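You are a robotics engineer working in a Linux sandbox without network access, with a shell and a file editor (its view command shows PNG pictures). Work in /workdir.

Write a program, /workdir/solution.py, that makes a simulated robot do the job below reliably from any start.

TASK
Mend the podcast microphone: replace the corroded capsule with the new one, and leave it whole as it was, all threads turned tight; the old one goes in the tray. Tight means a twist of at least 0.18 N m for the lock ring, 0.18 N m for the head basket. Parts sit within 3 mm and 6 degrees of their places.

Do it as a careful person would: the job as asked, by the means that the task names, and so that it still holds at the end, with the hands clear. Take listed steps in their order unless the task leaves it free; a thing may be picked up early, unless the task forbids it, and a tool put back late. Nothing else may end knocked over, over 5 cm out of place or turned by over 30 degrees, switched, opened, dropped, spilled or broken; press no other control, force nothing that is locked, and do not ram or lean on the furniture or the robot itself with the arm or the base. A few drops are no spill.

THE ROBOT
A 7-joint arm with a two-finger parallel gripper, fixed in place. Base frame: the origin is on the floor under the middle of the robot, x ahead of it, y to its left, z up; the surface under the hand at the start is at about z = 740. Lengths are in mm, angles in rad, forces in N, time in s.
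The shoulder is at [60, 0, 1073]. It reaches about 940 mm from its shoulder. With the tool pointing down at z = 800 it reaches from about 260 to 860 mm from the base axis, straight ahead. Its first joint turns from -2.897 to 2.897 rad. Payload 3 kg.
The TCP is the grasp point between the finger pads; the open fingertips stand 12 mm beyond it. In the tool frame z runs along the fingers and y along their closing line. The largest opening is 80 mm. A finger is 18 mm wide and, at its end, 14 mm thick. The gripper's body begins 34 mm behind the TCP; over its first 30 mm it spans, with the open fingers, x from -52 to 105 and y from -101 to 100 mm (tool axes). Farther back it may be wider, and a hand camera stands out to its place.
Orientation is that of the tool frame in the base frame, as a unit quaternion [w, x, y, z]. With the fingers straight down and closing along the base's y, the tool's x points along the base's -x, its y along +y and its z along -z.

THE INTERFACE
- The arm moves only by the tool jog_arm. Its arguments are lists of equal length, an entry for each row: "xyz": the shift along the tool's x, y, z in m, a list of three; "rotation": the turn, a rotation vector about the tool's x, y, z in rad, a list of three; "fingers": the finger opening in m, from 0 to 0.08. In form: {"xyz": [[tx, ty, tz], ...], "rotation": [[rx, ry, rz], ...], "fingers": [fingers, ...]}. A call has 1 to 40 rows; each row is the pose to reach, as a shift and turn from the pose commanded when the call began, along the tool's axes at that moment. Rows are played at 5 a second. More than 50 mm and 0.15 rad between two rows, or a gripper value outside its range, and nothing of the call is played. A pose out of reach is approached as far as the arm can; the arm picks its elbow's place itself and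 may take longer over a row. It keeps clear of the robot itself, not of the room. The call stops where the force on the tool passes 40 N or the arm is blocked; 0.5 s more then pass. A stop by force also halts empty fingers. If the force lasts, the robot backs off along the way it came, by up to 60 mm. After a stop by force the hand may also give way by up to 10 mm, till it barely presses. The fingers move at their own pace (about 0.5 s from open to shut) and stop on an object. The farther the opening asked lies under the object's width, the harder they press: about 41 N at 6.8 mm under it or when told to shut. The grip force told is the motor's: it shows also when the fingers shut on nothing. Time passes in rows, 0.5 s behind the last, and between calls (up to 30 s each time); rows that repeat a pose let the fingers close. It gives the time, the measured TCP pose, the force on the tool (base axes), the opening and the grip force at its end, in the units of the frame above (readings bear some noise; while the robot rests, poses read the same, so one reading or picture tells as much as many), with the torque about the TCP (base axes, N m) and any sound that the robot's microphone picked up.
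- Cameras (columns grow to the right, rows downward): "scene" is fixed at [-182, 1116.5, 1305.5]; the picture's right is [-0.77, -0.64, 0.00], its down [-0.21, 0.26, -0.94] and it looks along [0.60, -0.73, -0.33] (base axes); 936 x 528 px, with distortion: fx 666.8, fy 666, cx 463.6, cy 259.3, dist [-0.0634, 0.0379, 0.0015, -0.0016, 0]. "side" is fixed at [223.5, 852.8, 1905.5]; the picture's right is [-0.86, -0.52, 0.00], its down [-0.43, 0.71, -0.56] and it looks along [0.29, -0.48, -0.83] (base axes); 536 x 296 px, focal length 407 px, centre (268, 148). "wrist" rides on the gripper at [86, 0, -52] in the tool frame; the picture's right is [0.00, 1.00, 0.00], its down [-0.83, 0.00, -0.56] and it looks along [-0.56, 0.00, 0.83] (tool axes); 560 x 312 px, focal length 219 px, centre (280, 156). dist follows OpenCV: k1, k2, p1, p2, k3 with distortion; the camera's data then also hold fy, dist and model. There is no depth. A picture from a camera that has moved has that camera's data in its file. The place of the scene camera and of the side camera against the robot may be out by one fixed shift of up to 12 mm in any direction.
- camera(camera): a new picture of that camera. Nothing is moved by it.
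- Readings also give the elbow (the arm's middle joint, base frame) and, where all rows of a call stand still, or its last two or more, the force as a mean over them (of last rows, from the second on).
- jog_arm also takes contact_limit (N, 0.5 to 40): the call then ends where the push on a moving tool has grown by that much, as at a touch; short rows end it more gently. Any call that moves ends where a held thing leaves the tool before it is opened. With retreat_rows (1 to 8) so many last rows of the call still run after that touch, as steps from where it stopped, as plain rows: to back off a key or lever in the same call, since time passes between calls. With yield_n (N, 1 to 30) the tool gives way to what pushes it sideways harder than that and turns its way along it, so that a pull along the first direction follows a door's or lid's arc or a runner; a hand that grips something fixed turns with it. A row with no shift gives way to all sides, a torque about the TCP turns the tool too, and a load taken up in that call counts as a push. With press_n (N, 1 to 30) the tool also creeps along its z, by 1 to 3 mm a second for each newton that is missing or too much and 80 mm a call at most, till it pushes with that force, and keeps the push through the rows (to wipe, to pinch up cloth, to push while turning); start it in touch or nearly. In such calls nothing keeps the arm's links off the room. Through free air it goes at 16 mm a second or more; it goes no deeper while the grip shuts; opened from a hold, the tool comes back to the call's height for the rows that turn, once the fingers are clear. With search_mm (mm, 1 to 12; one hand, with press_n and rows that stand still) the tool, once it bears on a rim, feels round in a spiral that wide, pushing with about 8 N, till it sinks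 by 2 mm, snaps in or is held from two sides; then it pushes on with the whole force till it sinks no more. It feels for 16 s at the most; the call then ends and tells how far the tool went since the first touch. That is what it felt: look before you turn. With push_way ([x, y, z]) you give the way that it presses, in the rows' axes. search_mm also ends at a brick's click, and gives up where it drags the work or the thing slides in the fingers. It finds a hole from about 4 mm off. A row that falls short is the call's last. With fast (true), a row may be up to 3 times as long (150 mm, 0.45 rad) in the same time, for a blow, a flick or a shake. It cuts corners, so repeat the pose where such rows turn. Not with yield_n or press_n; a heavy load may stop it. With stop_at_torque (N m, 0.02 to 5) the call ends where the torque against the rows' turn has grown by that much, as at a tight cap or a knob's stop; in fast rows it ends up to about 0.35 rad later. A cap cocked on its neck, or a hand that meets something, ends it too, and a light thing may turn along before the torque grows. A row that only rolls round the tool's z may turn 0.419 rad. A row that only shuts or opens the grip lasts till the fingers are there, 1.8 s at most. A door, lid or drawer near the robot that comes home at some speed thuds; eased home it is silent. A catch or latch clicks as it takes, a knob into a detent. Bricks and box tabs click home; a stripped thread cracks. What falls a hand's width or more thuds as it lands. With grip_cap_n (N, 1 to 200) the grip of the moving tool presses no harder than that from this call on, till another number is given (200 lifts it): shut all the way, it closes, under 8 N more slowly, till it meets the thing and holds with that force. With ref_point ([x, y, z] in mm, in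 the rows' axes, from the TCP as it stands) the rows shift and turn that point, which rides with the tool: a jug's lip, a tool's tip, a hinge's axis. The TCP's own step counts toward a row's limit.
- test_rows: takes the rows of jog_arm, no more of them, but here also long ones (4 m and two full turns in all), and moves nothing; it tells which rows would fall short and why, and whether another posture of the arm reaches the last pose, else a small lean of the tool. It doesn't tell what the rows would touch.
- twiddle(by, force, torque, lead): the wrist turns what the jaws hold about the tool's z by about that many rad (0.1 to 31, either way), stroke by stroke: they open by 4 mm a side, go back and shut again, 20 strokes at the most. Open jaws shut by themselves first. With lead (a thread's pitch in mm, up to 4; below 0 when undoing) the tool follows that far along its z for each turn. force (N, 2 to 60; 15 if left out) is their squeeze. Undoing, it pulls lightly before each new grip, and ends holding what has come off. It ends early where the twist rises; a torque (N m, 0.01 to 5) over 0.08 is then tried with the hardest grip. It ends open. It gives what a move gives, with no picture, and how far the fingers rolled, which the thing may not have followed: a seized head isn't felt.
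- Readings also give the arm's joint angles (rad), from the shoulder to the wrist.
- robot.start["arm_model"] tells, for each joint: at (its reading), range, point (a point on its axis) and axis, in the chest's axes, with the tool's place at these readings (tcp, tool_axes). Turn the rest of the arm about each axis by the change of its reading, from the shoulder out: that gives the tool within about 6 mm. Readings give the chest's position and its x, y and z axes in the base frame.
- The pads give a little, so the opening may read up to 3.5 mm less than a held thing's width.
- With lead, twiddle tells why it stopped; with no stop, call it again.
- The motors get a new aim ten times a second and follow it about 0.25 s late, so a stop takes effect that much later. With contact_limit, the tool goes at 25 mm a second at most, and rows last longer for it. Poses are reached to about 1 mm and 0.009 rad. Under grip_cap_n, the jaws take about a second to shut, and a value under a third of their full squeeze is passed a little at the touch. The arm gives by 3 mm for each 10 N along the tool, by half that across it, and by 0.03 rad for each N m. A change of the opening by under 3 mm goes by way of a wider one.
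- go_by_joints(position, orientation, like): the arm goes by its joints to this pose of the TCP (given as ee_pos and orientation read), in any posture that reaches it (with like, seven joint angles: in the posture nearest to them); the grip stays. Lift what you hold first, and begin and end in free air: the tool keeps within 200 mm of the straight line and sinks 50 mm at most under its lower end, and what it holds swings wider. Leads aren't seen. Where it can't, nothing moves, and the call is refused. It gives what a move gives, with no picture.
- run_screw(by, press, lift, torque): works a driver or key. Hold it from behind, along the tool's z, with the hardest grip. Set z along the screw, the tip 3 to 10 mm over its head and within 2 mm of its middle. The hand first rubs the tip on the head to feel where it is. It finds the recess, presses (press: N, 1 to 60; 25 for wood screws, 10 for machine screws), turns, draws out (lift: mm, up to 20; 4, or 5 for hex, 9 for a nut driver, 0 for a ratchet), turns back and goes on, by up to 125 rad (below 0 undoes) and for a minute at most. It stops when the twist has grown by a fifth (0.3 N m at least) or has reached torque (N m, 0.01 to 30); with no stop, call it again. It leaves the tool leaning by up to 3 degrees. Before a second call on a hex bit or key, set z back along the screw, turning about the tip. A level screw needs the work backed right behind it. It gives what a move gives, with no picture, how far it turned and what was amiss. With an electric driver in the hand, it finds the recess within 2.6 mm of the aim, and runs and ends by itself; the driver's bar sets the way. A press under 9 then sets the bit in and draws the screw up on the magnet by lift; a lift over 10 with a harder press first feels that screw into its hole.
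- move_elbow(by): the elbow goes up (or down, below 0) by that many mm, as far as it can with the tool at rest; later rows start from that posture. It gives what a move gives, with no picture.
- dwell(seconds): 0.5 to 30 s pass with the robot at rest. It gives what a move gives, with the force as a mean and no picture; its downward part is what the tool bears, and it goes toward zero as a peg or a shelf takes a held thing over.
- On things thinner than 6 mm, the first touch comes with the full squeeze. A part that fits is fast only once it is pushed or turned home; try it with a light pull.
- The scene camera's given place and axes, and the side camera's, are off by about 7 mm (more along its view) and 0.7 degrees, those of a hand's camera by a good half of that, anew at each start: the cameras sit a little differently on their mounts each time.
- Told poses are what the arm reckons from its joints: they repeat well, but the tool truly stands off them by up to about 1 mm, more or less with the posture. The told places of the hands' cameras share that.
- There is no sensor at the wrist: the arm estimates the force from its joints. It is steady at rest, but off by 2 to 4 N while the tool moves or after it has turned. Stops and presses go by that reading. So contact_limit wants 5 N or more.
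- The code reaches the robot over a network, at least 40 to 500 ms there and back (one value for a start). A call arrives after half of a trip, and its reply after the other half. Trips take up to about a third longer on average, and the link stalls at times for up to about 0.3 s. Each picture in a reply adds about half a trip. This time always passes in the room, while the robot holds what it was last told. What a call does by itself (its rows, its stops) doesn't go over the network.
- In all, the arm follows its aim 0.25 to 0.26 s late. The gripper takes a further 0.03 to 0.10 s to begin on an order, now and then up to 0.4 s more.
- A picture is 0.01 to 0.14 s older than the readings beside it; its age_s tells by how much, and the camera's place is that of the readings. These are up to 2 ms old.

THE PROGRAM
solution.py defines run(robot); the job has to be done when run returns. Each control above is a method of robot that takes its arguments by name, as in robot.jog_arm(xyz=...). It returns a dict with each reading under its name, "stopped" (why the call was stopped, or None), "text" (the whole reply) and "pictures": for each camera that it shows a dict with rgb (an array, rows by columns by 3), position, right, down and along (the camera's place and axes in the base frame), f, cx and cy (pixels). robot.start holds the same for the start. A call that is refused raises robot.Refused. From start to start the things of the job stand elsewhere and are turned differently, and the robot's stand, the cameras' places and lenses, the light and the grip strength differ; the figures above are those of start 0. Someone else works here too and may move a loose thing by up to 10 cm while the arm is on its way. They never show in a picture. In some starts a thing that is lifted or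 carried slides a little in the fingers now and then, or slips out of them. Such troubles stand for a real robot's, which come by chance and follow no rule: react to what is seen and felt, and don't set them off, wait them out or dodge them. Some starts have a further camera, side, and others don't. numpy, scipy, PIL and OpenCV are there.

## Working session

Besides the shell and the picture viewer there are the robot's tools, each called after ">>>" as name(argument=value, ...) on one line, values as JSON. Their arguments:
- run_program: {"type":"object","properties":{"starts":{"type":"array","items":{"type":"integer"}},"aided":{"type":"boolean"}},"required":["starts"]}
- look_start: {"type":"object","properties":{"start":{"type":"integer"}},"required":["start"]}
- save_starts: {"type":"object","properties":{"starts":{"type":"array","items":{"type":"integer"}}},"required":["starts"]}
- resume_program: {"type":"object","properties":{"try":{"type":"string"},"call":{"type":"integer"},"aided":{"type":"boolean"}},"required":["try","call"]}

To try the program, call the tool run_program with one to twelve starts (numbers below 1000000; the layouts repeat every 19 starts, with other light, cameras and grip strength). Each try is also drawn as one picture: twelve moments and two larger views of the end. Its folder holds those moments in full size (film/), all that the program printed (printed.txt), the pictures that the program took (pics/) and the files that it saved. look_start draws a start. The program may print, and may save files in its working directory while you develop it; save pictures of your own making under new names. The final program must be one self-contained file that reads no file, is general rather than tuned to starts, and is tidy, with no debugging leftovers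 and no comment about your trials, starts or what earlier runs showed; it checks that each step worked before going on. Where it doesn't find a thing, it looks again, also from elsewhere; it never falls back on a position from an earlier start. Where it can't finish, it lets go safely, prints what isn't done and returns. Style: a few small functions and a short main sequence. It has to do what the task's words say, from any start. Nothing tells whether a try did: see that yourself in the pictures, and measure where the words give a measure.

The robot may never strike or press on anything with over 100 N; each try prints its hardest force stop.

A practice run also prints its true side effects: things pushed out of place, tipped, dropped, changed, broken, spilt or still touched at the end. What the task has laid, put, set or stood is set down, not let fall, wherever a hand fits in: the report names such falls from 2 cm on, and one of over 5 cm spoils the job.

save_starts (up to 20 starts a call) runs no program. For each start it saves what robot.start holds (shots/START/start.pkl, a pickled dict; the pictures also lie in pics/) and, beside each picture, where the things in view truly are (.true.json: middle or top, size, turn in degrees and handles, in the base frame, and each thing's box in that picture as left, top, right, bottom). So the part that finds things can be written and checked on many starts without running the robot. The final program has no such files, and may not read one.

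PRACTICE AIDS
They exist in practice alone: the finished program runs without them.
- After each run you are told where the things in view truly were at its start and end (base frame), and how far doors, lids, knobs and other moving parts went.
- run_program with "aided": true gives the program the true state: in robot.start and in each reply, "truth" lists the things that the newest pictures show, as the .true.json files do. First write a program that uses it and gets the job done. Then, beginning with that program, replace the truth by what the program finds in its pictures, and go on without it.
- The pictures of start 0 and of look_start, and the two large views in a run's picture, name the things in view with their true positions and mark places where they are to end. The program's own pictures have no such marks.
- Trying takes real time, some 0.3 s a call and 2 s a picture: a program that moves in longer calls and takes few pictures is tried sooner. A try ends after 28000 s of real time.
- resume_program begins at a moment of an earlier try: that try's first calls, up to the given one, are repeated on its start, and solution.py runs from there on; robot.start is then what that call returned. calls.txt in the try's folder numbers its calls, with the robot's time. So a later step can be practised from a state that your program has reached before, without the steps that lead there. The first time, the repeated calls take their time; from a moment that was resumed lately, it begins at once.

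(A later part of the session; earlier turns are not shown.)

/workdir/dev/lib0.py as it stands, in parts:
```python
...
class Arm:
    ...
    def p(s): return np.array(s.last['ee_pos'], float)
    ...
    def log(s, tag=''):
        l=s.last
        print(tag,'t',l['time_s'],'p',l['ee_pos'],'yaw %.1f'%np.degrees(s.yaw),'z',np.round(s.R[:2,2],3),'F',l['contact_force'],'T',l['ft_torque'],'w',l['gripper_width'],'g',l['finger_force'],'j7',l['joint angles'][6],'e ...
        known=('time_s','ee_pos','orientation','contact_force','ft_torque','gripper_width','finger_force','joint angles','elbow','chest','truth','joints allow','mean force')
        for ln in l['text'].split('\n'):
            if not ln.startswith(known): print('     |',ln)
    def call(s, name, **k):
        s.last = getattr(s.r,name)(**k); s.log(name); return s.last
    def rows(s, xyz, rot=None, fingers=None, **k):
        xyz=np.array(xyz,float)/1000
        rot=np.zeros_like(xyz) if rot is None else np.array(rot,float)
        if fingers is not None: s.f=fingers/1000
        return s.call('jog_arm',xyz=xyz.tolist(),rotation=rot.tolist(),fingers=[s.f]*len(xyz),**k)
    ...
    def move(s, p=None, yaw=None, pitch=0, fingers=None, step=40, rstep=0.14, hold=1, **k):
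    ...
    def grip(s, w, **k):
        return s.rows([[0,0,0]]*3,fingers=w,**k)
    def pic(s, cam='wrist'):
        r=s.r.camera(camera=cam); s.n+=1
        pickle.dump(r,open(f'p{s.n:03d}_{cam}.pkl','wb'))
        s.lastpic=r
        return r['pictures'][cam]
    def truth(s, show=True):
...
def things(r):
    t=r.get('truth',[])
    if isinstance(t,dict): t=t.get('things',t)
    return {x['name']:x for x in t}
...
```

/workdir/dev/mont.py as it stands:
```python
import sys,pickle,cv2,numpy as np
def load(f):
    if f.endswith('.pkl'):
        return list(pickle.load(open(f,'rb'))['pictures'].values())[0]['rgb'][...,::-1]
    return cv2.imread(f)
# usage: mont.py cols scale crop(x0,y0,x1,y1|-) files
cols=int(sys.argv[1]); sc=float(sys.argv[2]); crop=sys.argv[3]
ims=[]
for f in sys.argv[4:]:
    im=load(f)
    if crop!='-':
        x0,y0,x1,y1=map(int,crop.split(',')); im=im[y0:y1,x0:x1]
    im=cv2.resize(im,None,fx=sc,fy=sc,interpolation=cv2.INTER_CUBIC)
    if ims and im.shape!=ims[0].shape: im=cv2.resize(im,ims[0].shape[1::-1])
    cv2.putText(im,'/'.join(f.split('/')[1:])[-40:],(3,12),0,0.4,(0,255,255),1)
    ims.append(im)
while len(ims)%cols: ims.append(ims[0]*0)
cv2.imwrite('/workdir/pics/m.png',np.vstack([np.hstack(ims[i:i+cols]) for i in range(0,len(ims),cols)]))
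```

```bash
cd /workdir; grep -v "T new\|T head\|T podc\|     |" runs/005_start0/printed.txt | cut -c1-190 | sed -n 8,62p;grep "rolled\|strokes" runs/005_start0/printed.txt; python3 dev/mont.py 4 1.6 140,110,420,312 runs/005_start0/p0*wrist.pkl
```

```text
jog_arm t 147.8 p [529.9, 309.4, 889.0] yaw 0.1 z [ 0.004 -0.002] F [1.3, -1.4, -0.3] T [0.01, 0.19, 0.01] w 79.5 g 0.0 j7 0.754 el 1346 stop None
   T foam insert [530.0, 310.0, 853.0] [36.0, 36.0, 28.0] -90.0 0 [839.0, 867.0]
   T lock ring [530.0, 310.0, 833.0] [38.0, 38.0, 12.0] -90.0 0 [827.0, 839.0]
jog_arm t 149.6 p [529.7, 309.7, 855.9] yaw 0.1 z [-0.006 -0.   ] F [0.2, -0.5, 1.7] T [-0.07, 0.11, 0.08] w 79.5 g 0.1 j7 0.78 el 1331 stop None
jog_arm t 153.8 p [529.5, 309.9, 855.8] yaw 0.1 z [-0.006  0.002] F [0.5, -0.3, 1.4] T [-0.12, 0.13, 0.06] w 35.9 g 8.7 j7 0.778 el 1331 stop None
jog_arm t 155.0 p [529.5, 309.9, 855.8] yaw 0.1 z [-0.006  0.002] F [0.6, 0.2, 1.8] T [-0.17, 0.18, 0.03] w 35.9 g 8.8 j7 0.78 el 1331 stop None
jog_arm t 156.5 p [529.9, 309.4, 862.2] yaw 0.1 z [-0.002 -0.006] F [1.8, -0.2, -1.4] T [-0.26, 0.17, -0.04] w 35.9 g 8.6 j7 0.782 el 1334 stop None
jog_arm t 159.1 p [529.5, 309.5, 902.3] yaw 0.1 z [0.006 0.   ] F [1.1, 0.3, -0.9] T [-0.06, 0.19, 0.04] w 35.9 g 9.0 j7 0.737 el 1351 stop None
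   T foam insert [530.0, 309.0, 900.0] [36.0, 36.0, 28.0] -90.0 1 [886.0, 914.0]
   T lock ring [530.0, 310.0, 833.0] [38.0, 38.0, 12.0] -90.0 0 [827.0, 839.0]
   T corroded capsule [530.0, 310.0, 841.0] [28.0, 28.0, 36.0] -90.0 0 [823.0, 859.0]
jog_arm t 161.6 p [639.4, 230.5, 901.1] yaw -0.2 z [-0.002  0.006] F [-1.0, -0.4, -1.2] T [-0.19, 0.05, 0.16] w 35.9 g 8.3 j7 0.545 el 1320 stop None
jog_arm t 163.3 p [640.2, 229.8, 779.2] yaw -0.1 z [-0.    -0.002] F [-0.6, 0.3, -0.6] T [-0.16, -0.04, 0.01] w 35.9 g 8.7 j7 0.614 el 1261 stop None
jog_arm t 166.4 p [639.8, 230.0, 770.4] yaw -0.1 z [-0.    -0.002] F [1.1, -1.0, 0.6] T [0.17, 0.29, -0.07] w 35.9 g 7.9 j7 0.618 el 1257 stop stopped in row 13: the force on the tool change
jog_arm t 167.7 p [639.8, 229.9, 770.4] yaw -0.1 z [-0.    -0.002] F [1.7, -0.9, 0.6] T [0.13, 0.38, -0.09] w 79.9 g 0.1 j7 0.618 el 1257 stop None
jog_arm t 169.9 p [640.5, 229.4, 890.2] yaw -0.1 z [-0.    -0.002] F [0.1, -1.0, -1.5] T [0.18, 0.11, 0.14] w 79.9 g 0.0 j7 0.545 el 1316 stop None
jog_arm t 171.5 p [529.4, 310.5, 890.1] yaw -0.1 z [0.    0.004] F [0.3, -1.1, 0.0] T [0.02, 0.16, 0.07] w 79.9 g 0.0 j7 0.742 el 1346 stop None
   T foam insert [640.0, 229.0, 768.0] [36.0, 36.0, 28.0] -90.0 0 [754.0, 782.0]
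   T lock ring [530.0, 310.0, 833.0] [38.0, 38.0, 12.0] -90.0 0 [827.0, 839.0]
   T corroded capsule [530.0, 310.0, 841.0] [28.0, 28.0, 36.0] -90.0 0 [823.0, 859.0]
jog_arm t 173.2 p [530.5, 310.1, 859.2] yaw -0.2 z [-0.002  0.004] F [0.6, -1.2, 0.1] T [0.16, 0.26, 0.02] w 79.9 g 0.1 j7 0.77 el 1334 stop None
jog_arm t 174.4 p [529.7, 309.5, 840.6] yaw 0.2 z [ 0.004 -0.004] F [0.7, -2.3, -0.7] T [0.3, 0.05, -0.05] w 79.9 g 0.0 j7 0.792 el 1326 stop None
jog_arm t 177.1 p [529.3, 310.5, 840.9] yaw 0.3 z [ 0.    -0.002] F [2.3, 1.9, -0.3] T [0.31, 0.17, -0.02] w 37.4 g 24.8 j7 0.787 el 1325 stop None
twiddle t 251.8 p [529.4, 310.4, 844.6] yaw -99.2 z [0.011 0.009] F [0.0, 1.8, -1.0] T [-0.18, 0.15, 0.06] w 57.4 g 0.1 j7 -3.4 el 1285 stop None
   T foam insert [640.0, 229.0, 768.0] [36.0, 36.0, 28.0] -90.0 0 [754.0, 782.0]
   T lock ring [530.0, 310.0, 836.0] [38.0, 38.0, 12.0] 158.0 0 [830.0, 842.0]
   T corroded capsule [530.0, 310.0, 841.0] [28.0, 28.0, 36.0] -90.0 0 [823.0, 859.0]
twiddle t 269.6 p [529.4, 310.5, 850.2] yaw -99.2 z [0.008 0.009] F [0.7, 3.0, 0.6] T [-0.27, 0.31, -0.06] w 36.3 g 24.9 j7 -3.414 el 1289 stop it has come off its thread and is still held
   T foam insert [640.0, 229.0, 768.0] [36.0, 36.0, 28.0] -90.0 0 [754.0, 782.0]
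   T lock ring [530.0, 310.0, 841.0] [38.0, 38.0, 12.0] -23.0 1 [835.0, 847.0]
   T corroded capsule [530.0, 310.0, 841.0] [28.0, 28.0, 36.0] -90.0 0 [823.0, 859.0]
jog_arm t 272.4 p [529.3, 310.4, 889.7] yaw -99.2 z [0.002 0.004] F [-0.4, 1.3, -2.8] T [-0.25, 0.2, 0.08] w 36.3 g 24.1 j7 -3.466 el 1307 stop None
jog_arm t 277.6 p [602.9, 363.8, 890.2] yaw 87.3 z [-0.003 -0.006] F [-0.6, 2.6, 0.5] T [-0.35, 0.19, 0.13] w 36.3 g 24.0 j7 -0.724 el 1295 stop None
jog_arm t 280.6 p [640.0, 389.6, 889.9] yaw 0.0 z [0.004 0.002] F [1.6, -2.2, 0.5] T [0.32, 0.24, 0.09] w 36.3 g 24.8 j7 0.668 el 1271 stop None
jog_arm t 281.9 p [640.2, 389.7, 774.5] yaw -0.5 z [-0.002 -0.004] F [1.3, 0.6, -0.5] T [0.05, 0.14, -0.05] w 36.3 g 24.4 j7 0.689 el 1213 stop None
jog_arm t 284.2 p [639.7, 390.5, 769.0] yaw -0.5 z [-0.002 -0.004] F [-0.5, -0.8, 2.8] T [-0.18, -0.09, 0.08] w 36.3 g 24.0 j7 0.689 el 1209 stop stopped in row 8: the force on the tool chan
jog_arm t 285.7 p [639.6, 390.5, 769.0] yaw -0.5 z [-0.002 -0.004] F [0.0, -0.6, 2.8] T [-0.15, 0.06, 0.11] w 79.5 g 0.1 j7 0.689 el 1209 stop None
jog_arm t 287.3 p [639.6, 389.1, 890.0] yaw -0.3 z [-0.002  0.008] F [-0.8, -1.1, 0.6] T [-0.08, -0.04, 0.12] w 79.5 g 0.1 j7 0.665 el 1272 stop None
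jog_arm t 288.9 p [530.4, 309.1, 889.7] yaw 0.2 z [0.004 0.   ] F [-0.6, -0.6, 3.8] T [-0.01, -0.11, 0.06] w 79.5 g 0.0 j7 0.644 el 1349 stop None
   T foam insert [640.0, 229.0, 768.0] [36.0, 36.0, 28.0] -90.0 0 [754.0, 782.0]
   T lock ring [640.0, 390.0, 760.0] [38.0, 38.0, 12.0] 76.0 0 [754.0, 766.0]
   T corroded capsule [530.0, 310.0, 841.0] [28.0, 28.0, 36.0] -90.0 0 [823.0, 859.0]
jog_arm t 290.7 p [529.8, 310.3, 852.6] yaw 0.1 z [ 0.002 -0.002] F [0.3, -0.7, 0.3] T [0.11, 0.2, 0.12] w 79.5 g 0.0 j7 0.663 el 1334 stop None
jog_arm t 293.7 p [529.8, 310.2, 852.7] yaw 0.1 z [ 0.002 -0.002] F [-0.1, 0.5, 0.0] T [0.0, 0.26, 0.02] w 21.5 g 24.5 j7 0.663 el 1334 stop None
jog_arm t 295.5 p [530.2, 310.2, 854.0] yaw 0.1 z [ 0.002 -0.002] F [-0.6, -0.4, -0.4] T [0.05, 0.15, 0.06] w 21.5 g 23.6 j7 0.663 el 1335 stop None
jog_arm t 297.2 p [530.2, 310.2, 855.8] yaw 0.1 z [ 0.002 -0.002] F [0.0, -0.1, 0.0] T [-0.15, 0.05, 0.06] w 21.5 g 23.6 j7 0.661 el 1336 stop None
jog_arm t 299.0 p [530.1, 310.2, 857.9] yaw 0.1 z [-0.004  0.006] F [-0.6, -0.1, -1.5] T [-0.07, -0.08, 0.25] w 21.5 g 23.7 j7 0.649 el 1336 stop None
jog_arm t 300.7 p [529.9, 310.3, 860.1] yaw 0.1 z [-0.006 -0.008] F [-1.3, 0.3, -0.4] T [-0.13, 0.02, 0.12] w 21.5 g 24.4 j7 0.661 el 1337 stop None
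jog_arm t 302.5 p [530.1, 310.3, 861.9] yaw 0.1 z [ 0.002 -0.002] F [0.0, -1.5, 1.0] T [-0.04, 0.04, 0.12] w 21.5 g 23.7 j7 0.66 el 1338 stop None
jog_arm t 304.6 p [529.8, 310.2, 891.9] yaw 0.1 z [-0.004  0.006] F [-0.3, -1.2, 0.3] T [-0.15, 0.1, 0.06] w 21.5 g 23.8 j7 0.635 el 1349 stop None
   T foam insert [640.0, 229.0, 768.0] [36.0, 36.0, 28.0] -90.0 0 [754.0, 782.0]
   T lock ring [640.0, 390.0, 760.0] [38.0, 38.0, 12.0] 76.0 0 [754.0, 766.0]
   T corroded capsule [530.0, 310.0, 880.0] [28.0, 28.0, 36.0] -90.0 0 [862.0, 898.0]
jog_arm t 306.2 p [479.8, 210.4, 892.1] yaw -0.3 z [ 0.006 -0.   ] F [0.2, -1.3, 0.8] T [0.0, 0.15, -0.09] w 21.5 g 24.0 j7 0.492 el 1381 stop None
jog_arm t 307.5 p [479.7, 209.9, 787.9] yaw -0.3 z [-0.    -0.002] F [-1.6, -1.1, 0.0] T [0.01, 0.04, 0.04] w 21.5 g 23.8 j7 0.567 el 1338 stop None
     | fingers rolled: -17.122
     | strokes: 7
     | fingers rolled: -3.142
     | strokes: 2
```

View /workdir/pics/m.png

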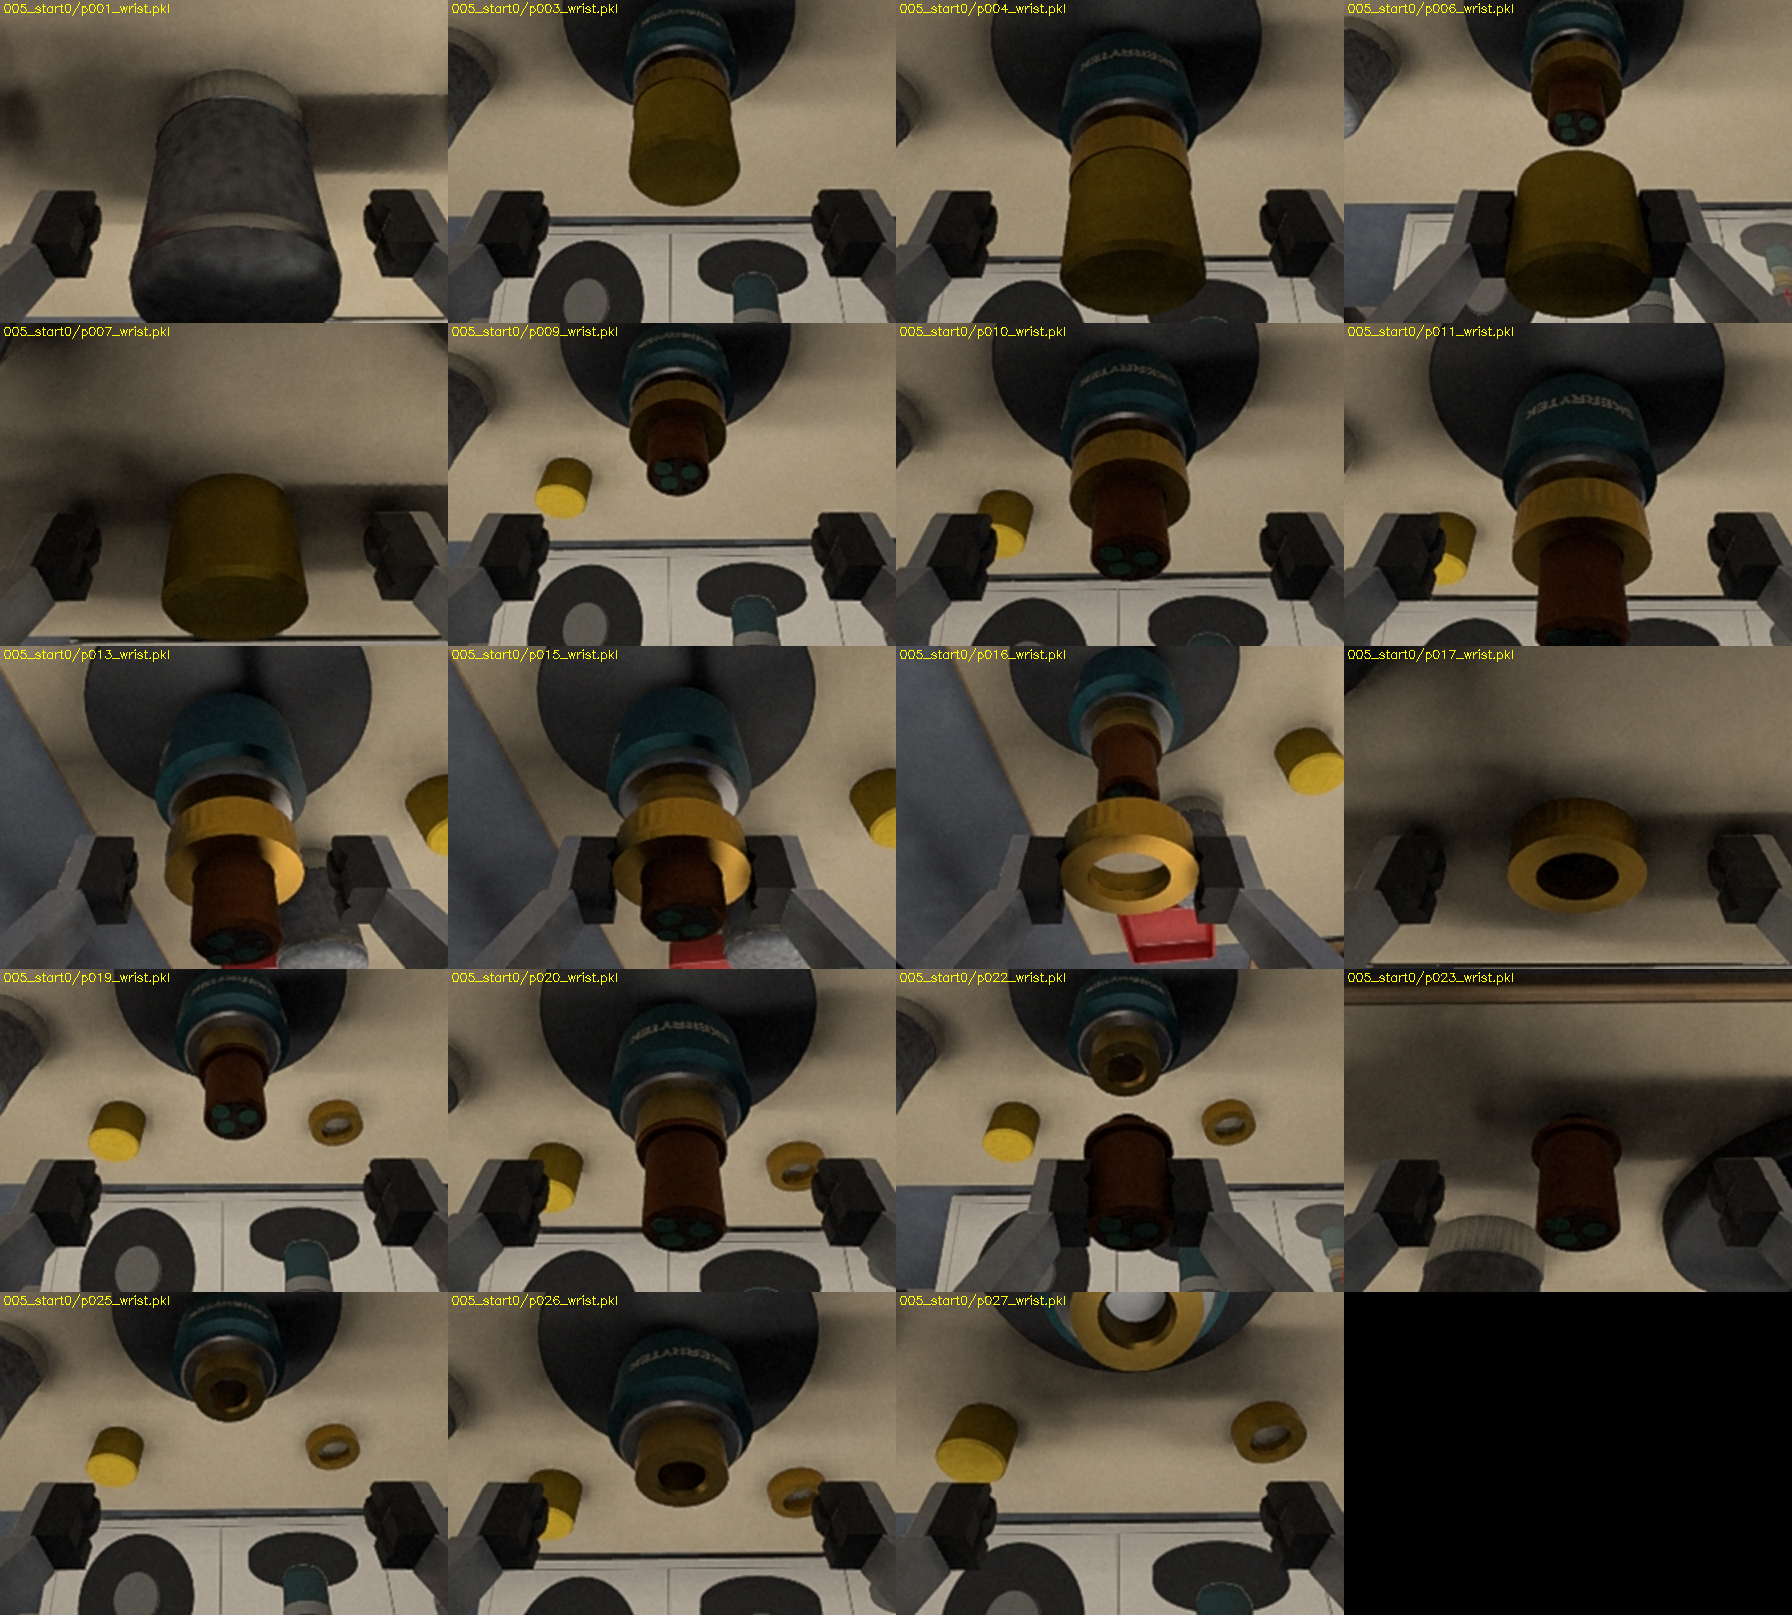

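```bash
cd /workdir; sed -i "s/'stop',l\['stopped'\])/'stop',(l['stopped'] or '')[:70])/; s/'joints allow','mean force')/'joints allow','mean force','stopped in')/" dev/lib0.py; cat > dev/e3.py <<'E'
def pick(a,xy,z,cap=30):
    a.move([*xy,900],0,fingers=80)
    a.move([*xy,z+20]); a.move([*xy,z],0,step=8)
    a.grip(0,grip_cap_n=cap)
    a.move([*xy,900])
def put(a,z,over):
    a.move([a.p[0],a.p[1],max(900,over+5)],0)
    a.move([530,310,a.p[2]],0)
    a.move([530,310,over],0,step=10); a.move([530,310,over],0,step=10); a.truth()
    a.move([530,310,z-5],0,step=1.5,contact_limit=6); a.truth()
def run(robot):
    a=Arm(robot)
    a.move(a.p+[0,0,50])
    pick(a,[514,475],783)
    put(a,852,867)
    a.grip(80); a.move(a.p+[0,0,50]); a.truth()
    pick(a,[640,390],768)
    put(a,841,880)
    for i in range(3):
        a.call('twiddle',by=25,force=20,lead=1.0,torque=0.3)
        a.truth()
        if a.last['stopped']: break
    a.grip(80); a.move(a.p+[0,0,50]); a.truth()
    pick(a,[640,229],771,10)
    put(a,856,882)
    a.grip(80); a.move(a.p+[0,0,50]); a.truth()
    pick(a,[561,170],800)
    put(a,860,920)
    for i in range(3):
        a.call('twiddle',by=25,force=20,lead=1.0,torque=0.3)
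        a.truth()
        if a.last['stopped']: break
    a.grip(80); a.move(a.p+[0,0,70]); a.truth()
E
cat dev/lib0.py dev/e3.py > solution.py; tail -1 runs/005_start0/calls.txt
```

```text
107 317.9 s camera
```

>>> resume_program(try="005_start0", call=107, aided=true)

```text
start 0: the program ran to its end; ended at 598 s after 85 calls; force stops 0; side effects: none; picture: runs/006_start0/film.png
truly, at the start (base frame, mm): new capsule middle [514.0, 475.0, 772.0], turned -63.0 degrees; head basket middle [530.0, 310.0, 846.0], turned -90.0 degrees; tray top [530.0, 20.0, 758.0], turned -90.0 degrees; podcast microphone middle [530.0, 310.0, 793.0], turned -90.0 degrees
truly, at the end (base frame, mm): new capsule middle [529.0, 310.0, 841.0], turned -65.0 degrees; head basket middle [530.0, 310.0, 846.0], turned 93.0 degrees; corroded capsule middle [480.0, 210.0, 772.0], turned -91.0 degrees; tray top [530.0, 20.0, 758.0], turned -90.0 degrees; podcast microphone middle [530.0, 310.0, 793.0], turned -91.0 degrees; beige kit board middle [580.0, 310.0, 753.0], turned -90.0 degrees; microphone leaflet middle [850.0, 356.0, 873.0], turned -89.0 degrees; red scrap tray middle [530.0, 20.0, 765.0], turned -90.0 degrees
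 [529.7, 310.2, 863.1] yaw -0.0 z [0. 0.] F [-0.2, 1.6, 0.2] T [-0.12, -0.05, 0.05] w 49.6 g 24.8 j7 0.562 el 1339 stop stopped in row 40: the force on the tool changed by as much as was ask
   T new capsule [530.0, 309.0, 841.0] [28.0, 28.0, 36.0] -64.0 0 [823.0, 859.0]
   T foam insert [529.0, 309.0, 853.0] [36.0, 36.0, 28.0] -90.0 0 [839.0, 867.0]
   T lock ring [530.0, 310.0, 833.0] [38.0, 38.0, 12.0] 75.0 0 [827.0, 839.0]
   T head basket [530.0, 310.0, 849.0] [52.0, 52.0, 64.0] 91.0 0 [817.0, 881.0]
   T corroded capsule [480.0, 210.0, 772.0] [28.0, 28.0, 36.0] -91.0 0 [754.0, 790.0]
   T podcast microphone [530.0, 310.0, 793.0] [128.0, 128.0, 79.0] -90.0 0 [754.0, 833.0]
twiddle t 570.0 p [529.1, 310.4, 859.8] yaw -100.7 z [-0.017 -0.001] F [-0.2, -2.1, 2.5] T [0.15, -0.27, -0.09] w 74.7 g 0.1 j7 2.075 el 1329 stop 
     | fingers rolled: 17.453
     | strokes: 7
   T new capsule [530.0, 309.0, 841.0] [28.0, 28.0, 36.0] -64.0 0 [823.0, 859.0]
   T head basket [530.0, 310.0, 846.0] [52.0, 52.0, 64.0] 171.0 0 [814.0, 878.0]
   T corroded capsule [480.0, 210.0, 772.0] [28.0, 28.0, 36.0] -91.0 0 [754.0, 790.0]
   T podcast microphone [530.0, 310.0, 793.0] [128.0, 128.0, 79.0] -90.0 0 [754.0, 833.0]
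twiddle t 595.3 p [529.4, 310.5, 860.3] yaw 41.1 z [-0.016 -0.002] F [-1.5, 1.6, 0.3] T [-0.47, -0.35, -0.02] w 75.5 g 0.0 j7 -0.157 el 1337 stop the twist at the wrist rose to the torque asked for
     | fingers rolled: 1.518
     | strokes: 3
     | stopped: the twist at the wrist rose to the torque asked for
   T new capsule [529.0, 310.0, 841.0] [28.0, 28.0, 36.0] -65.0 0 [823.0, 859.0]
   T head basket [530.0, 310.0, 846.0] [52.0, 52.0, 64.0] 93.0 0 [814.0, 878.0]
   T corroded capsule [480.0, 210.0, 772.0] [28.0, 28.0, 36.0] -91.0 0 [754.0, 790.0]
   T podcast microphone [530.0, 310.0, 793.0] [128.0, 128.0, 79.0] -91.0 0 [754.0, 833.0]
jog_arm t 596.9 p [529.4, 310.6, 860.2] yaw 41.1 z [-0.016 -0.002] F [-1.5, 2.1, 0.9] T [-0.52, -0.36, 0.02] w 79.9 g 0.1 j7 -0.157 el 1337 stop 
jog_arm t 598.0 p [528.8, 310.0, 930.3] yaw 41.0 z [ 0.001 -0.002] F [-0.3, 3.3, 0.1] T [-0.39, -0.21, -0.04] w 79.9 g 0.0 j7 -0.14 el 1362 stop 
   T new capsule [529.0, 310.0, 841.0] [28.0, 28.0, 36.0] -65.0 0 [823.0, 859.0]
   T head basket [530.0, 310.0, 846.0] [52.0, 52.0, 64.0] 93.0 0 [814.0, 878.0]
   T corroded capsule [480.0, 210.0, 772.0] [28.0, 28.0, 36.0] -91.0 0 [754.0, 790.0]
   T podcast microphone [530.0, 310.0, 793.0] [128.0, 128.0, 79.0] -91.0 0 [754.0, 833.0]
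```

```bash
cd /workdir; grep -v "T corr" runs/006_start0/printed.txt | awk '/^   T/{k=$2; if(last[k]==$0) next; last[k]=$0} /^jog_arm.*stop $/{next} {print}' | cut -c1-200 | head -70; cat runs/006_start0/calls.txt | grep -n twid
```

```text
   T new capsule [530.0, 310.0, 855.0] [28.0, 28.0, 36.0] -63.0 0 [837.0, 873.0]
   T foam insert [640.0, 229.0, 768.0] [36.0, 36.0, 28.0] -90.0 0 [754.0, 782.0]
   T lock ring [640.0, 390.0, 760.0] [38.0, 38.0, 12.0] 76.0 0 [754.0, 766.0]
   T head basket [561.0, 170.0, 786.0] [52.0, 52.0, 64.0] 91.0 0 [754.0, 818.0]
   T podcast microphone [530.0, 310.0, 793.0] [128.0, 128.0, 79.0] -90.0 0 [754.0, 833.0]
jog_arm t 337.0 p [530.4, 310.1, 852.5] yaw -0.5 z [-0.    -0.002] F [-1.0, 2.4, -1.6] T [-0.31, 0.04, 0.1] w 21.5 g 25.4 j7 0.668 el 1334 stop stopped in row 14: the force on the tool changed by as m
   T new capsule [530.0, 310.0, 841.0] [28.0, 28.0, 36.0] -64.0 0 [823.0, 859.0]
   T lock ring [531.0, 309.0, 872.0] [38.0, 38.0, 12.0] 76.0 0 [866.0, 878.0]
jog_arm t 359.5 p [530.0, 310.5, 844.5] yaw 0.2 z [-0.002  0.002] F [1.9, 1.0, 1.3] T [0.08, 0.23, -0.01] w 36.3 g 24.0 j7 0.651 el 1331 stop stopped in row 26: the force on the tool changed by as muc
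   T new capsule [530.0, 309.0, 841.0] [28.0, 28.0, 36.0] -64.0 0 [823.0, 859.0]
   T lock ring [530.0, 310.0, 836.0] [38.0, 38.0, 12.0] 76.0 0 [830.0, 842.0]
twiddle t 424.1 p [529.4, 311.0, 841.2] yaw -100.9 z [-0.007 -0.004] F [4.8, -2.7, -1.1] T [0.35, 0.38, -0.14] w 55.5 g 0.0 j7 2.077 el 1322 stop 
     | fingers rolled: 17.453
     | strokes: 7
   T lock ring [530.0, 310.0, 833.0] [38.0, 38.0, 12.0] 154.0 0 [827.0, 839.0]
twiddle t 461.3 p [529.5, 310.5, 841.0] yaw 27.2 z [0. 0.] F [1.1, 2.0, -1.3] T [-0.19, 0.45, -0.03] w 55.9 g 0.0 j7 0.099 el 1330 stop the twist at the wrist rose to the torque asked for
     | fingers rolled: 3.578
     | strokes: 4
     | stopped: the twist at the wrist rose to the torque asked for
   T lock ring [530.0, 310.0, 833.0] [38.0, 38.0, 12.0] 75.0 0 [827.0, 839.0]
   T foam insert [531.0, 310.0, 880.0] [36.0, 36.0, 28.0] -90.0 0 [866.0, 894.0]
jog_arm t 481.4 p [530.9, 310.2, 873.1] yaw -0.0 z [0. 0.] F [-1.7, -0.7, 0.1] T [0.15, -0.08, -0.06] w 35.9 g 12.2 j7 0.56 el 1343 stop stopped in row 9: the force on the tool changed by as much as w
   T new capsule [530.0, 310.0, 841.0] [28.0, 28.0, 36.0] -64.0 0 [823.0, 859.0]
   T foam insert [531.0, 310.0, 871.0] [36.0, 36.0, 28.0] -90.0 1 [856.0, 885.0]
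   T foam insert [529.0, 309.0, 853.0] [36.0, 36.0, 28.0] -90.0 0 [839.0, 867.0]
   T head basket [531.0, 309.0, 906.0] [52.0, 52.0, 64.0] 91.0 0 [874.0, 938.0]
jog_arm t 505.5 p [529.7, 310.2, 863.1] yaw -0.0 z [0. 0.] F [-0.2, 1.6, 0.2] T [-0.12, -0.05, 0.05] w 49.6 g 24.8 j7 0.562 el 1339 stop stopped in row 40: the force on the tool changed by as much as 
   T new capsule [530.0, 309.0, 841.0] [28.0, 28.0, 36.0] -64.0 0 [823.0, 859.0]
   T head basket [530.0, 310.0, 849.0] [52.0, 52.0, 64.0] 91.0 0 [817.0, 881.0]
twiddle t 570.0 p [529.1, 310.4, 859.8] yaw -100.7 z [-0.017 -0.001] F [-0.2, -2.1, 2.5] T [0.15, -0.27, -0.09] w 74.7 g 0.1 j7 2.075 el 1329 stop 
     | fingers rolled: 17.453
     | strokes: 7
   T head basket [530.0, 310.0, 846.0] [52.0, 52.0, 64.0] 171.0 0 [814.0, 878.0]
twiddle t 595.3 p [529.4, 310.5, 860.3] yaw 41.1 z [-0.016 -0.002] F [-1.5, 1.6, 0.3] T [-0.47, -0.35, -0.02] w 75.5 g 0.0 j7 -0.157 el 1337 stop the twist at the wrist rose to the torque asked for
     | fingers rolled: 1.518
     | strokes: 3
     | stopped: the twist at the wrist rose to the torque asked for
   T new capsule [529.0, 310.0, 841.0] [28.0, 28.0, 36.0] -65.0 0 [823.0, 859.0]
   T head basket [530.0, 310.0, 846.0] [52.0, 52.0, 64.0] 93.0 0 [814.0, 878.0]
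   T podcast microphone [530.0, 310.0, 793.0] [128.0, 128.0, 79.0] -91.0 0 [754.0, 833.0]
29:29 96.8 s twiddle
32:32 129.9 s twiddle
66:66 251.8 s twiddle
69:69 269.6 s twiddle
141:141 424.1 s twiddle
144:144 461.3 s twiddle
183:183 570.0 s twiddle
186:186 595.3 s twiddle
```

```bash
cd /workdir; cat > dev/e4.py <<'E'
def run(robot):
    a=Arm(robot); a.log=lambda t:None
    def sweep(n,d,tag):
        out=[]
        for i in range(n):
            a.rows([[0,0,0]]*3,[[0,0,d]]*3)
            out.append('%.1f:%.2f'%(np.degrees(a.yaw),a.last['ft_torque'][2]))
        print(tag,' '.join(out))
        a.pic(); T=things(a.lastpic); print('   ',[(k,T[k]['centre'],T[k]['yaw']) for k in ('lock ring','podcast microphone')],a.last['contact_force'],a.last['finger_force'])
    sweep(8,-0.02,'free back'); sweep(8,0.02,'free fwd')
    a.grip(0,grip_cap_n=200)
    sweep(5,0,'still')
    sweep(16,0.02,'tighten')
    sweep(5,0,'still')
    sweep(36,-0.02,'undo')
    sweep(10,-0.05,'undo')
    sweep(50,0.025,'tighten')
    print(a.last['text'])
E
cat dev/lib0.py dev/e4.py > solution.py
```

```text
(no output)
```

>>> resume_program(try="006_start0", call=144, aided=true)

```text
start 0: the program ran to its end; ended at 622 s after 147 calls; force stops 0; side effects: dm ring is still touched; picture: runs/007_start0/film.png
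truly, at the start (base frame, mm): new capsule middle [514.0, 475.0, 772.0], turned -63.0 degrees; head basket middle [530.0, 310.0, 846.0], turned -90.0 degrees; tray top [530.0, 20.0, 758.0], turned -90.0 degrees; podcast microphone middle [530.0, 310.0, 793.0], turned -90.0 degrees
truly, at the end (base frame, mm): new capsule middle [530.0, 309.0, 841.0], turned -64.0 degrees; foam insert middle [640.0, 229.0, 768.0], turned -90.0 degrees; lock ring middle [530.0, 310.0, 833.0], turned 82.0 degrees; head basket middle [561.0, 170.0, 786.0], turned 91.0 degrees; corroded capsule middle [480.0, 210.0, 772.0], turned -91.0 degrees; tray top [530.0, 20.0, 758.0], turned -90.0 degrees; podcast microphone middle [530.0, 310.0, 793.0], turned -91.0 degrees; beige kit board middle [580.0, 310.0, 753.0], turned -90.0 degrees; red scrap tray middle [530.0, 20.0, 765.0], turned -90.0 degrees; microphone leaflet middle [850.0, 356.0, 873.0], turned -89.0 degrees
.3:-0.17 27.3:-0.16
    [('lock ring', [530.0, 310.0, 833.0], 75.0), ('podcast microphone', [530.0, 310.0, 793.0], -90.0)] [0.9, 1.3, -1.2] 40.9
tighten 27.2:0.21 26.3:0.59 25.0:0.47 23.5:0.56 22.5:0.59 21.4:0.54 20.0:0.48 18.8:0.51 17.6:0.47 16.3:0.41 15.3:0.24 14.3:0.21 13.1:0.20 11.8:0.20 10.6:0.22 9.4:0.19
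    [('lock ring', [530.0, 310.0, 833.0], 74.0), ('podcast microphone', [530.0, 310.0, 793.0], -91.0)] [1.8, 0.4, -0.3] 41.0
still 9.4:0.17 9.4:0.24 9.3:0.24 9.3:0.23 9.3:0.23
    [('lock ring', [530.0, 310.0, 833.0], 74.0), ('podcast microphone', [530.0, 310.0, 793.0], -91.0)] [2.1, 2.0, -0.6] 41.1
undo 9.4:-0.18 10.4:-0.30 11.7:-0.30 12.7:-0.43 14.0:-0.47 15.1:-0.34 16.4:-0.31 17.4:-0.40 18.4:-0.25 19.9:-0.19 21.0:-0.21 22.1:-0.35 23.3:-0.28 24.5:-0.24 25.8:-0.16 27.1:-0.24 27.9:-0.08 29.4:-0.05 30.5:-0.10 31.6:-0.07 32.6:0.00 33.8:-0.11 35.4:-0.14 36.3:-0.08 37.3:-0.20 38.5:-0.03 39.8:-0.20 40.9:-0.14 42.1:-0.30 43.1:-0.28 44.3:-0.19 45.3:-0.13 46.8:-0.20 47.6:-0.26 49.0:-0.15 50.1:-0.25
    [('lock ring', [530.0, 310.0, 833.0], 115.0), ('podcast microphone', [530.0, 310.0, 793.0], -90.0)] [2.1, 2.5, 1.4] 41.3
undo 53.1:-0.18 55.9:-0.15 58.6:-0.11 61.6:0.08 64.4:0.03 67.4:-0.10 70.0:-0.13 72.8:0.00 76.0:0.06 78.8:-0.04
    [('lock ring', [530.0, 310.0, 833.0], 144.0), ('podcast microphone', [530.0, 310.0, 793.0], -90.0)] [2.7, 4.1, -0.9] 41.2
tighten 77.7:-0.01 76.1:0.03 74.8:0.01 73.3:0.03 71.5:-0.05 70.3:0.01 68.8:-0.02 67.6:-0.03 65.9:-0.04 64.6:-0.05 63.1:-0.06 61.6:-0.13 60.5:-0.04 59.1:0.01 57.2:0.06 55.9:0.12 54.8:0.00 53.3:-0.05 51.6:-0.10 50.3:-0.13 48.8:-0.14 47.4:-0.13 45.9:-0.10 44.7:-0.07 43.1:-0.14 41.8:-0.17 40.2:-0.12 38.9:-0.14 37.6:-0.18 36.0:-0.12 34.6:-0.07 33.2:-0.01 31.8:0.00 30.4:0.09 29.0:0.10 27.7:0.18 26.2:0.02 25.1:0.19 23.4:0.05 22.1:0.11 20.6:0.04 18.9:0.01 17.6:0.06 16.1:0.00 14.2:-0.06 13.4:0.01 12.1:0.04 10.4:0.09 9.2:0.06 7.8:0.12
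    [('lock ring', [530.0, 310.0, 833.0], 82.0), ('podcast microphone', [530.0, 310.0, 793.0], -91.0)] [2.4, 1.2, 2.0] 41.0
time_s: 622.3
ee_pos: [529.9, 310.4, 841.0]
orientation: [0.001, -0.068, 0.998, 0.0]
contact_force: [2.4, 1.2, 2.0]
mean force: [2.31, 1.04, 2.13]
ft_torque: [-0.24, 0.27, 0.12]
gripper_width: 36.3
finger_force: 41.0
joint angles: [0.639, 0.41, -0.052, 2.175, 0.037, 0.557, 0.422]
elbow: [224.0, 117.0, 1330.1]
joints allow a turn about the tool's z of: [2.269, -4.712]
chest position: [-0.1, -0.0, 1073.0]
chest axes: [[1.0, 0.0, 0.0], [0.0, 1.0, 0.0], [0.0, 0.0, 1.0]]
```

```bash
cd /workdir; cat > dev/e4.py <<'E'
def run(robot):
    a=Arm(robot); a.log=lambda t:None
    def tr():
        a.pic(); T=things(a.lastpic); print('   ',[(k,T[k]['centre'],T[k]['yaw'],T[k]['tilt']) for k in ('head basket','podcast microphone')],a.last['contact_force'],a.last['finger_force'])
    def sweep(n,d,tag):
        out=[]
        for i in range(n):
            a.rows([[0,0,0]]*3,[[0,0,d]]*3)
            out.append('%.1f:%.2f(%.1f)'%(np.degrees(a.yaw),a.last['ft_torque'][2],a.last['gripper_width']))
            if 'sound' in a.last['text']: print(a.last['text'])
        print(tag,' '.join(out)); tr()
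    a.grip(0,grip_cap_n=200)
    sweep(24,-0.015,'undo')
    sweep(20,0.015,'tighten')
    sweep(6,0.015,'tighten')
    sweep(6,0.015,'tighten')
    sweep(12,0.015,'tighten')
    for i in range(6):
        a.rows([[0,1,0]]*3); print(a.p,a.last['contact_force'])
    tr()
    for i in range(6):
        a.rows([[0,0,-2]]*3); print(a.p,a.last['contact_force'])
    tr()
E
cat dev/lib0.py dev/e4.py > solution.py
```

```text
(no output)
```

>>> resume_program(try="006_start0", call=186, aided=true)

```text
start 0: the program ran to its end; ended at 691 s after 88 calls; force stops 0; side effects: dm basket is still touched; picture: runs/008_start0/film.png
truly, at the start (base frame, mm): new capsule middle [514.0, 475.0, 772.0], turned -63.0 degrees; head basket middle [530.0, 310.0, 846.0], turned -90.0 degrees; tray top [530.0, 20.0, 758.0], turned -90.0 degrees; podcast microphone middle [530.0, 310.0, 793.0], turned -90.0 degrees
truly, at the end (base frame, mm): lock ring middle [529.0, 316.0, 845.0], turned 70.0 degrees; head basket middle [529.0, 316.0, 858.0], turned 86.0 degrees; corroded capsule middle [480.0, 210.0, 772.0], turned -91.0 degrees; tray top [530.0, 20.0, 758.0], turned -90.0 degrees; podcast microphone middle [529.0, 317.0, 805.0], turned -95.0 degrees; beige kit board middle [580.0, 310.0, 753.0], turned -90.0 degrees; red scrap tray middle [530.0, 20.0, 765.0], turned -90.0 degrees; microphone leaflet middle [850.0, 356.0, 873.0], turned -89.0 degrees
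.1:-0.30(49.2) 43.9:-0.22(49.2) 44.7:-0.18(49.2) 45.7:-0.14(49.2) 46.2:-0.15(49.2) 47.4:-0.06(49.2) 47.9:-0.06(49.2) 49.0:0.00(49.2) 49.8:-0.08(49.2) 50.9:-0.09(49.2) 51.6:-0.13(49.2) 52.7:-0.18(49.2) 53.5:-0.05(49.2) 54.2:-0.10(49.2) 55.5:-0.08(49.2) 56.3:-0.06(48.8) 57.1:-0.12(48.8) 57.9:-0.16(48.8) 58.7:-0.17(48.8) 59.5:-0.05(48.8) 60.4:-0.09(48.8) 61.3:-0.11(48.8)
    [('head basket', [530.0, 309.0, 846.0], 112.0, 0), ('podcast microphone', [530.0, 309.0, 793.0], -91.0, 0)] [-2.2, 3.1, 3.7] 40.9
tighten 60.9:-0.01(48.8) 60.1:0.03(48.8) 59.3:0.10(48.8) 58.6:0.12(48.8) 57.8:0.13(48.8) 56.7:0.18(48.8) 56.0:0.13(48.8) 55.0:0.17(48.8) 54.3:0.09(48.8) 53.6:0.14(48.8) 52.3:0.19(48.8) 51.7:0.26(48.8) 50.9:0.26(48.8) 49.9:0.22(48.8) 49.2:0.27(48.8) 48.2:0.38(48.8) 47.5:0.41(48.8) 46.7:0.32(48.8) 45.6:0.27(48.8) 45.2:0.30(48.8)
    [('head basket', [530.0, 309.0, 846.0], 96.0, 0), ('podcast microphone', [530.0, 309.0, 793.0], -91.0, 0)] [-0.3, 3.2, 0.9] 40.8
tighten 44.3:0.22(48.8) 43.3:0.28(48.8) 42.3:0.23(48.8) 41.3:0.22(48.8) 40.9:0.27(48.8) 39.9:0.42(48.8)
    [('head basket', [530.0, 309.0, 846.0], 91.0, 0), ('podcast microphone', [530.0, 309.0, 793.0], -91.0, 0)] [-1.8, 3.8, 2.5] 40.8
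tighten 38.8:0.35(49.2) 38.0:0.38(49.2) 37.4:0.63(49.2) 37.3:0.83(49.2) 37.0:1.10(49.2) 35.9:1.04(49.2)
    [('head basket', [530.0, 309.0, 846.0], 89.0, 0), ('podcast microphone', [530.0, 309.0, 793.0], -91.0, 0)] [-2.2, 1.6, 0.3] 41.0
tighten 35.0:0.90(49.2) 34.2:0.92(49.2) 33.2:0.93(49.6) 32.2:0.96(49.6) 31.1:0.97(49.6) 30.5:1.01(49.6) 29.2:0.88(49.6) 28.6:0.83(49.6) 28.0:0.92(49.6) 26.8:0.87(49.6) 26.1:0.82(49.6) 25.1:0.79(49.6)
    [('head basket', [530.0, 310.0, 846.0], 87.0, 0), ('podcast microphone', [530.0, 310.0, 793.0], -93.0, 0)] [-1.3, 2.2, 1.5] 41.0
[528.2 310.4 860.3] [-2.5, 0.5, 2.3]
[528.2 310.5 860.3] [-1.6, -0.9, 2.6]
[528.2 310.6 860.3] [-1.0, -2.4, 2.5]
[528.  310.6 860.4] [-3.1, -6.8, 3.2]
[527.8 310.8 860.4] [-2.3, -7.7, 2.6]
[527.7 310.9 860.4] [-1.4, -7.9, 2.3]
    [('head basket', [530.0, 311.0, 846.0], 86.0, 0), ('podcast microphone', [530.0, 311.0, 793.0], -94.0, 0)] [-1.4, -7.9, 2.3] 40.8
[527.5 311.1 860.4] [-0.4, -7.1, -2.4]
[527.5 311.3 860.7] [1.9, -5.6, -4.8]
[527.4 311.4 860.7] [0.4, -4.4, -7.3]
[526.7 312.1 860.5] [0.4, -1.9, -11.2]
[526.2 315.7 863. ] [-0.6, 2.5, -20.4]
[527.  316.4 872.2] [0.6, 2.3, -19.4]
    [('head basket', [529.0, 316.0, 858.0], 86.0, 0), ('podcast microphone', [529.0, 317.0, 805.0], -95.0, 0)] [0.6, 2.3, -19.4] 40.7
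```

```bash
cd /workdir; python3 - <<'E'
import json,pickle,cv2,numpy as np
out=[]
for s in (8,27,16,35):
    d=pickle.load(open(f'shots/{s}/start.pkl','rb')); row=[]
    P={8:(507,718,753),16:(340,727,753)}[s%19]
    for c in ('scene','side'):
        p=d['pictures'][c]; v=P-p['position']; z=v@p['along']; u=p['cx']+p['f']*(v@p['right'])/z; w=p['cy']+p['f']*(v@p['down'])/z
        h=int(p['f']*150/z)
        im=cv2.getRectSubPix(p['rgb'],(2*h,2*h),(u,w)); im=(255*(im/255)**0.6).astype('uint8')
        row.append(cv2.resize(im,(420,420),interpolation=cv2.INTER_CUBIC))
    out.append(np.vstack(row))
cv2.imwrite('pics/m.png',np.hstack(out)[...,::-1])
E
```

```text
(no output)
```

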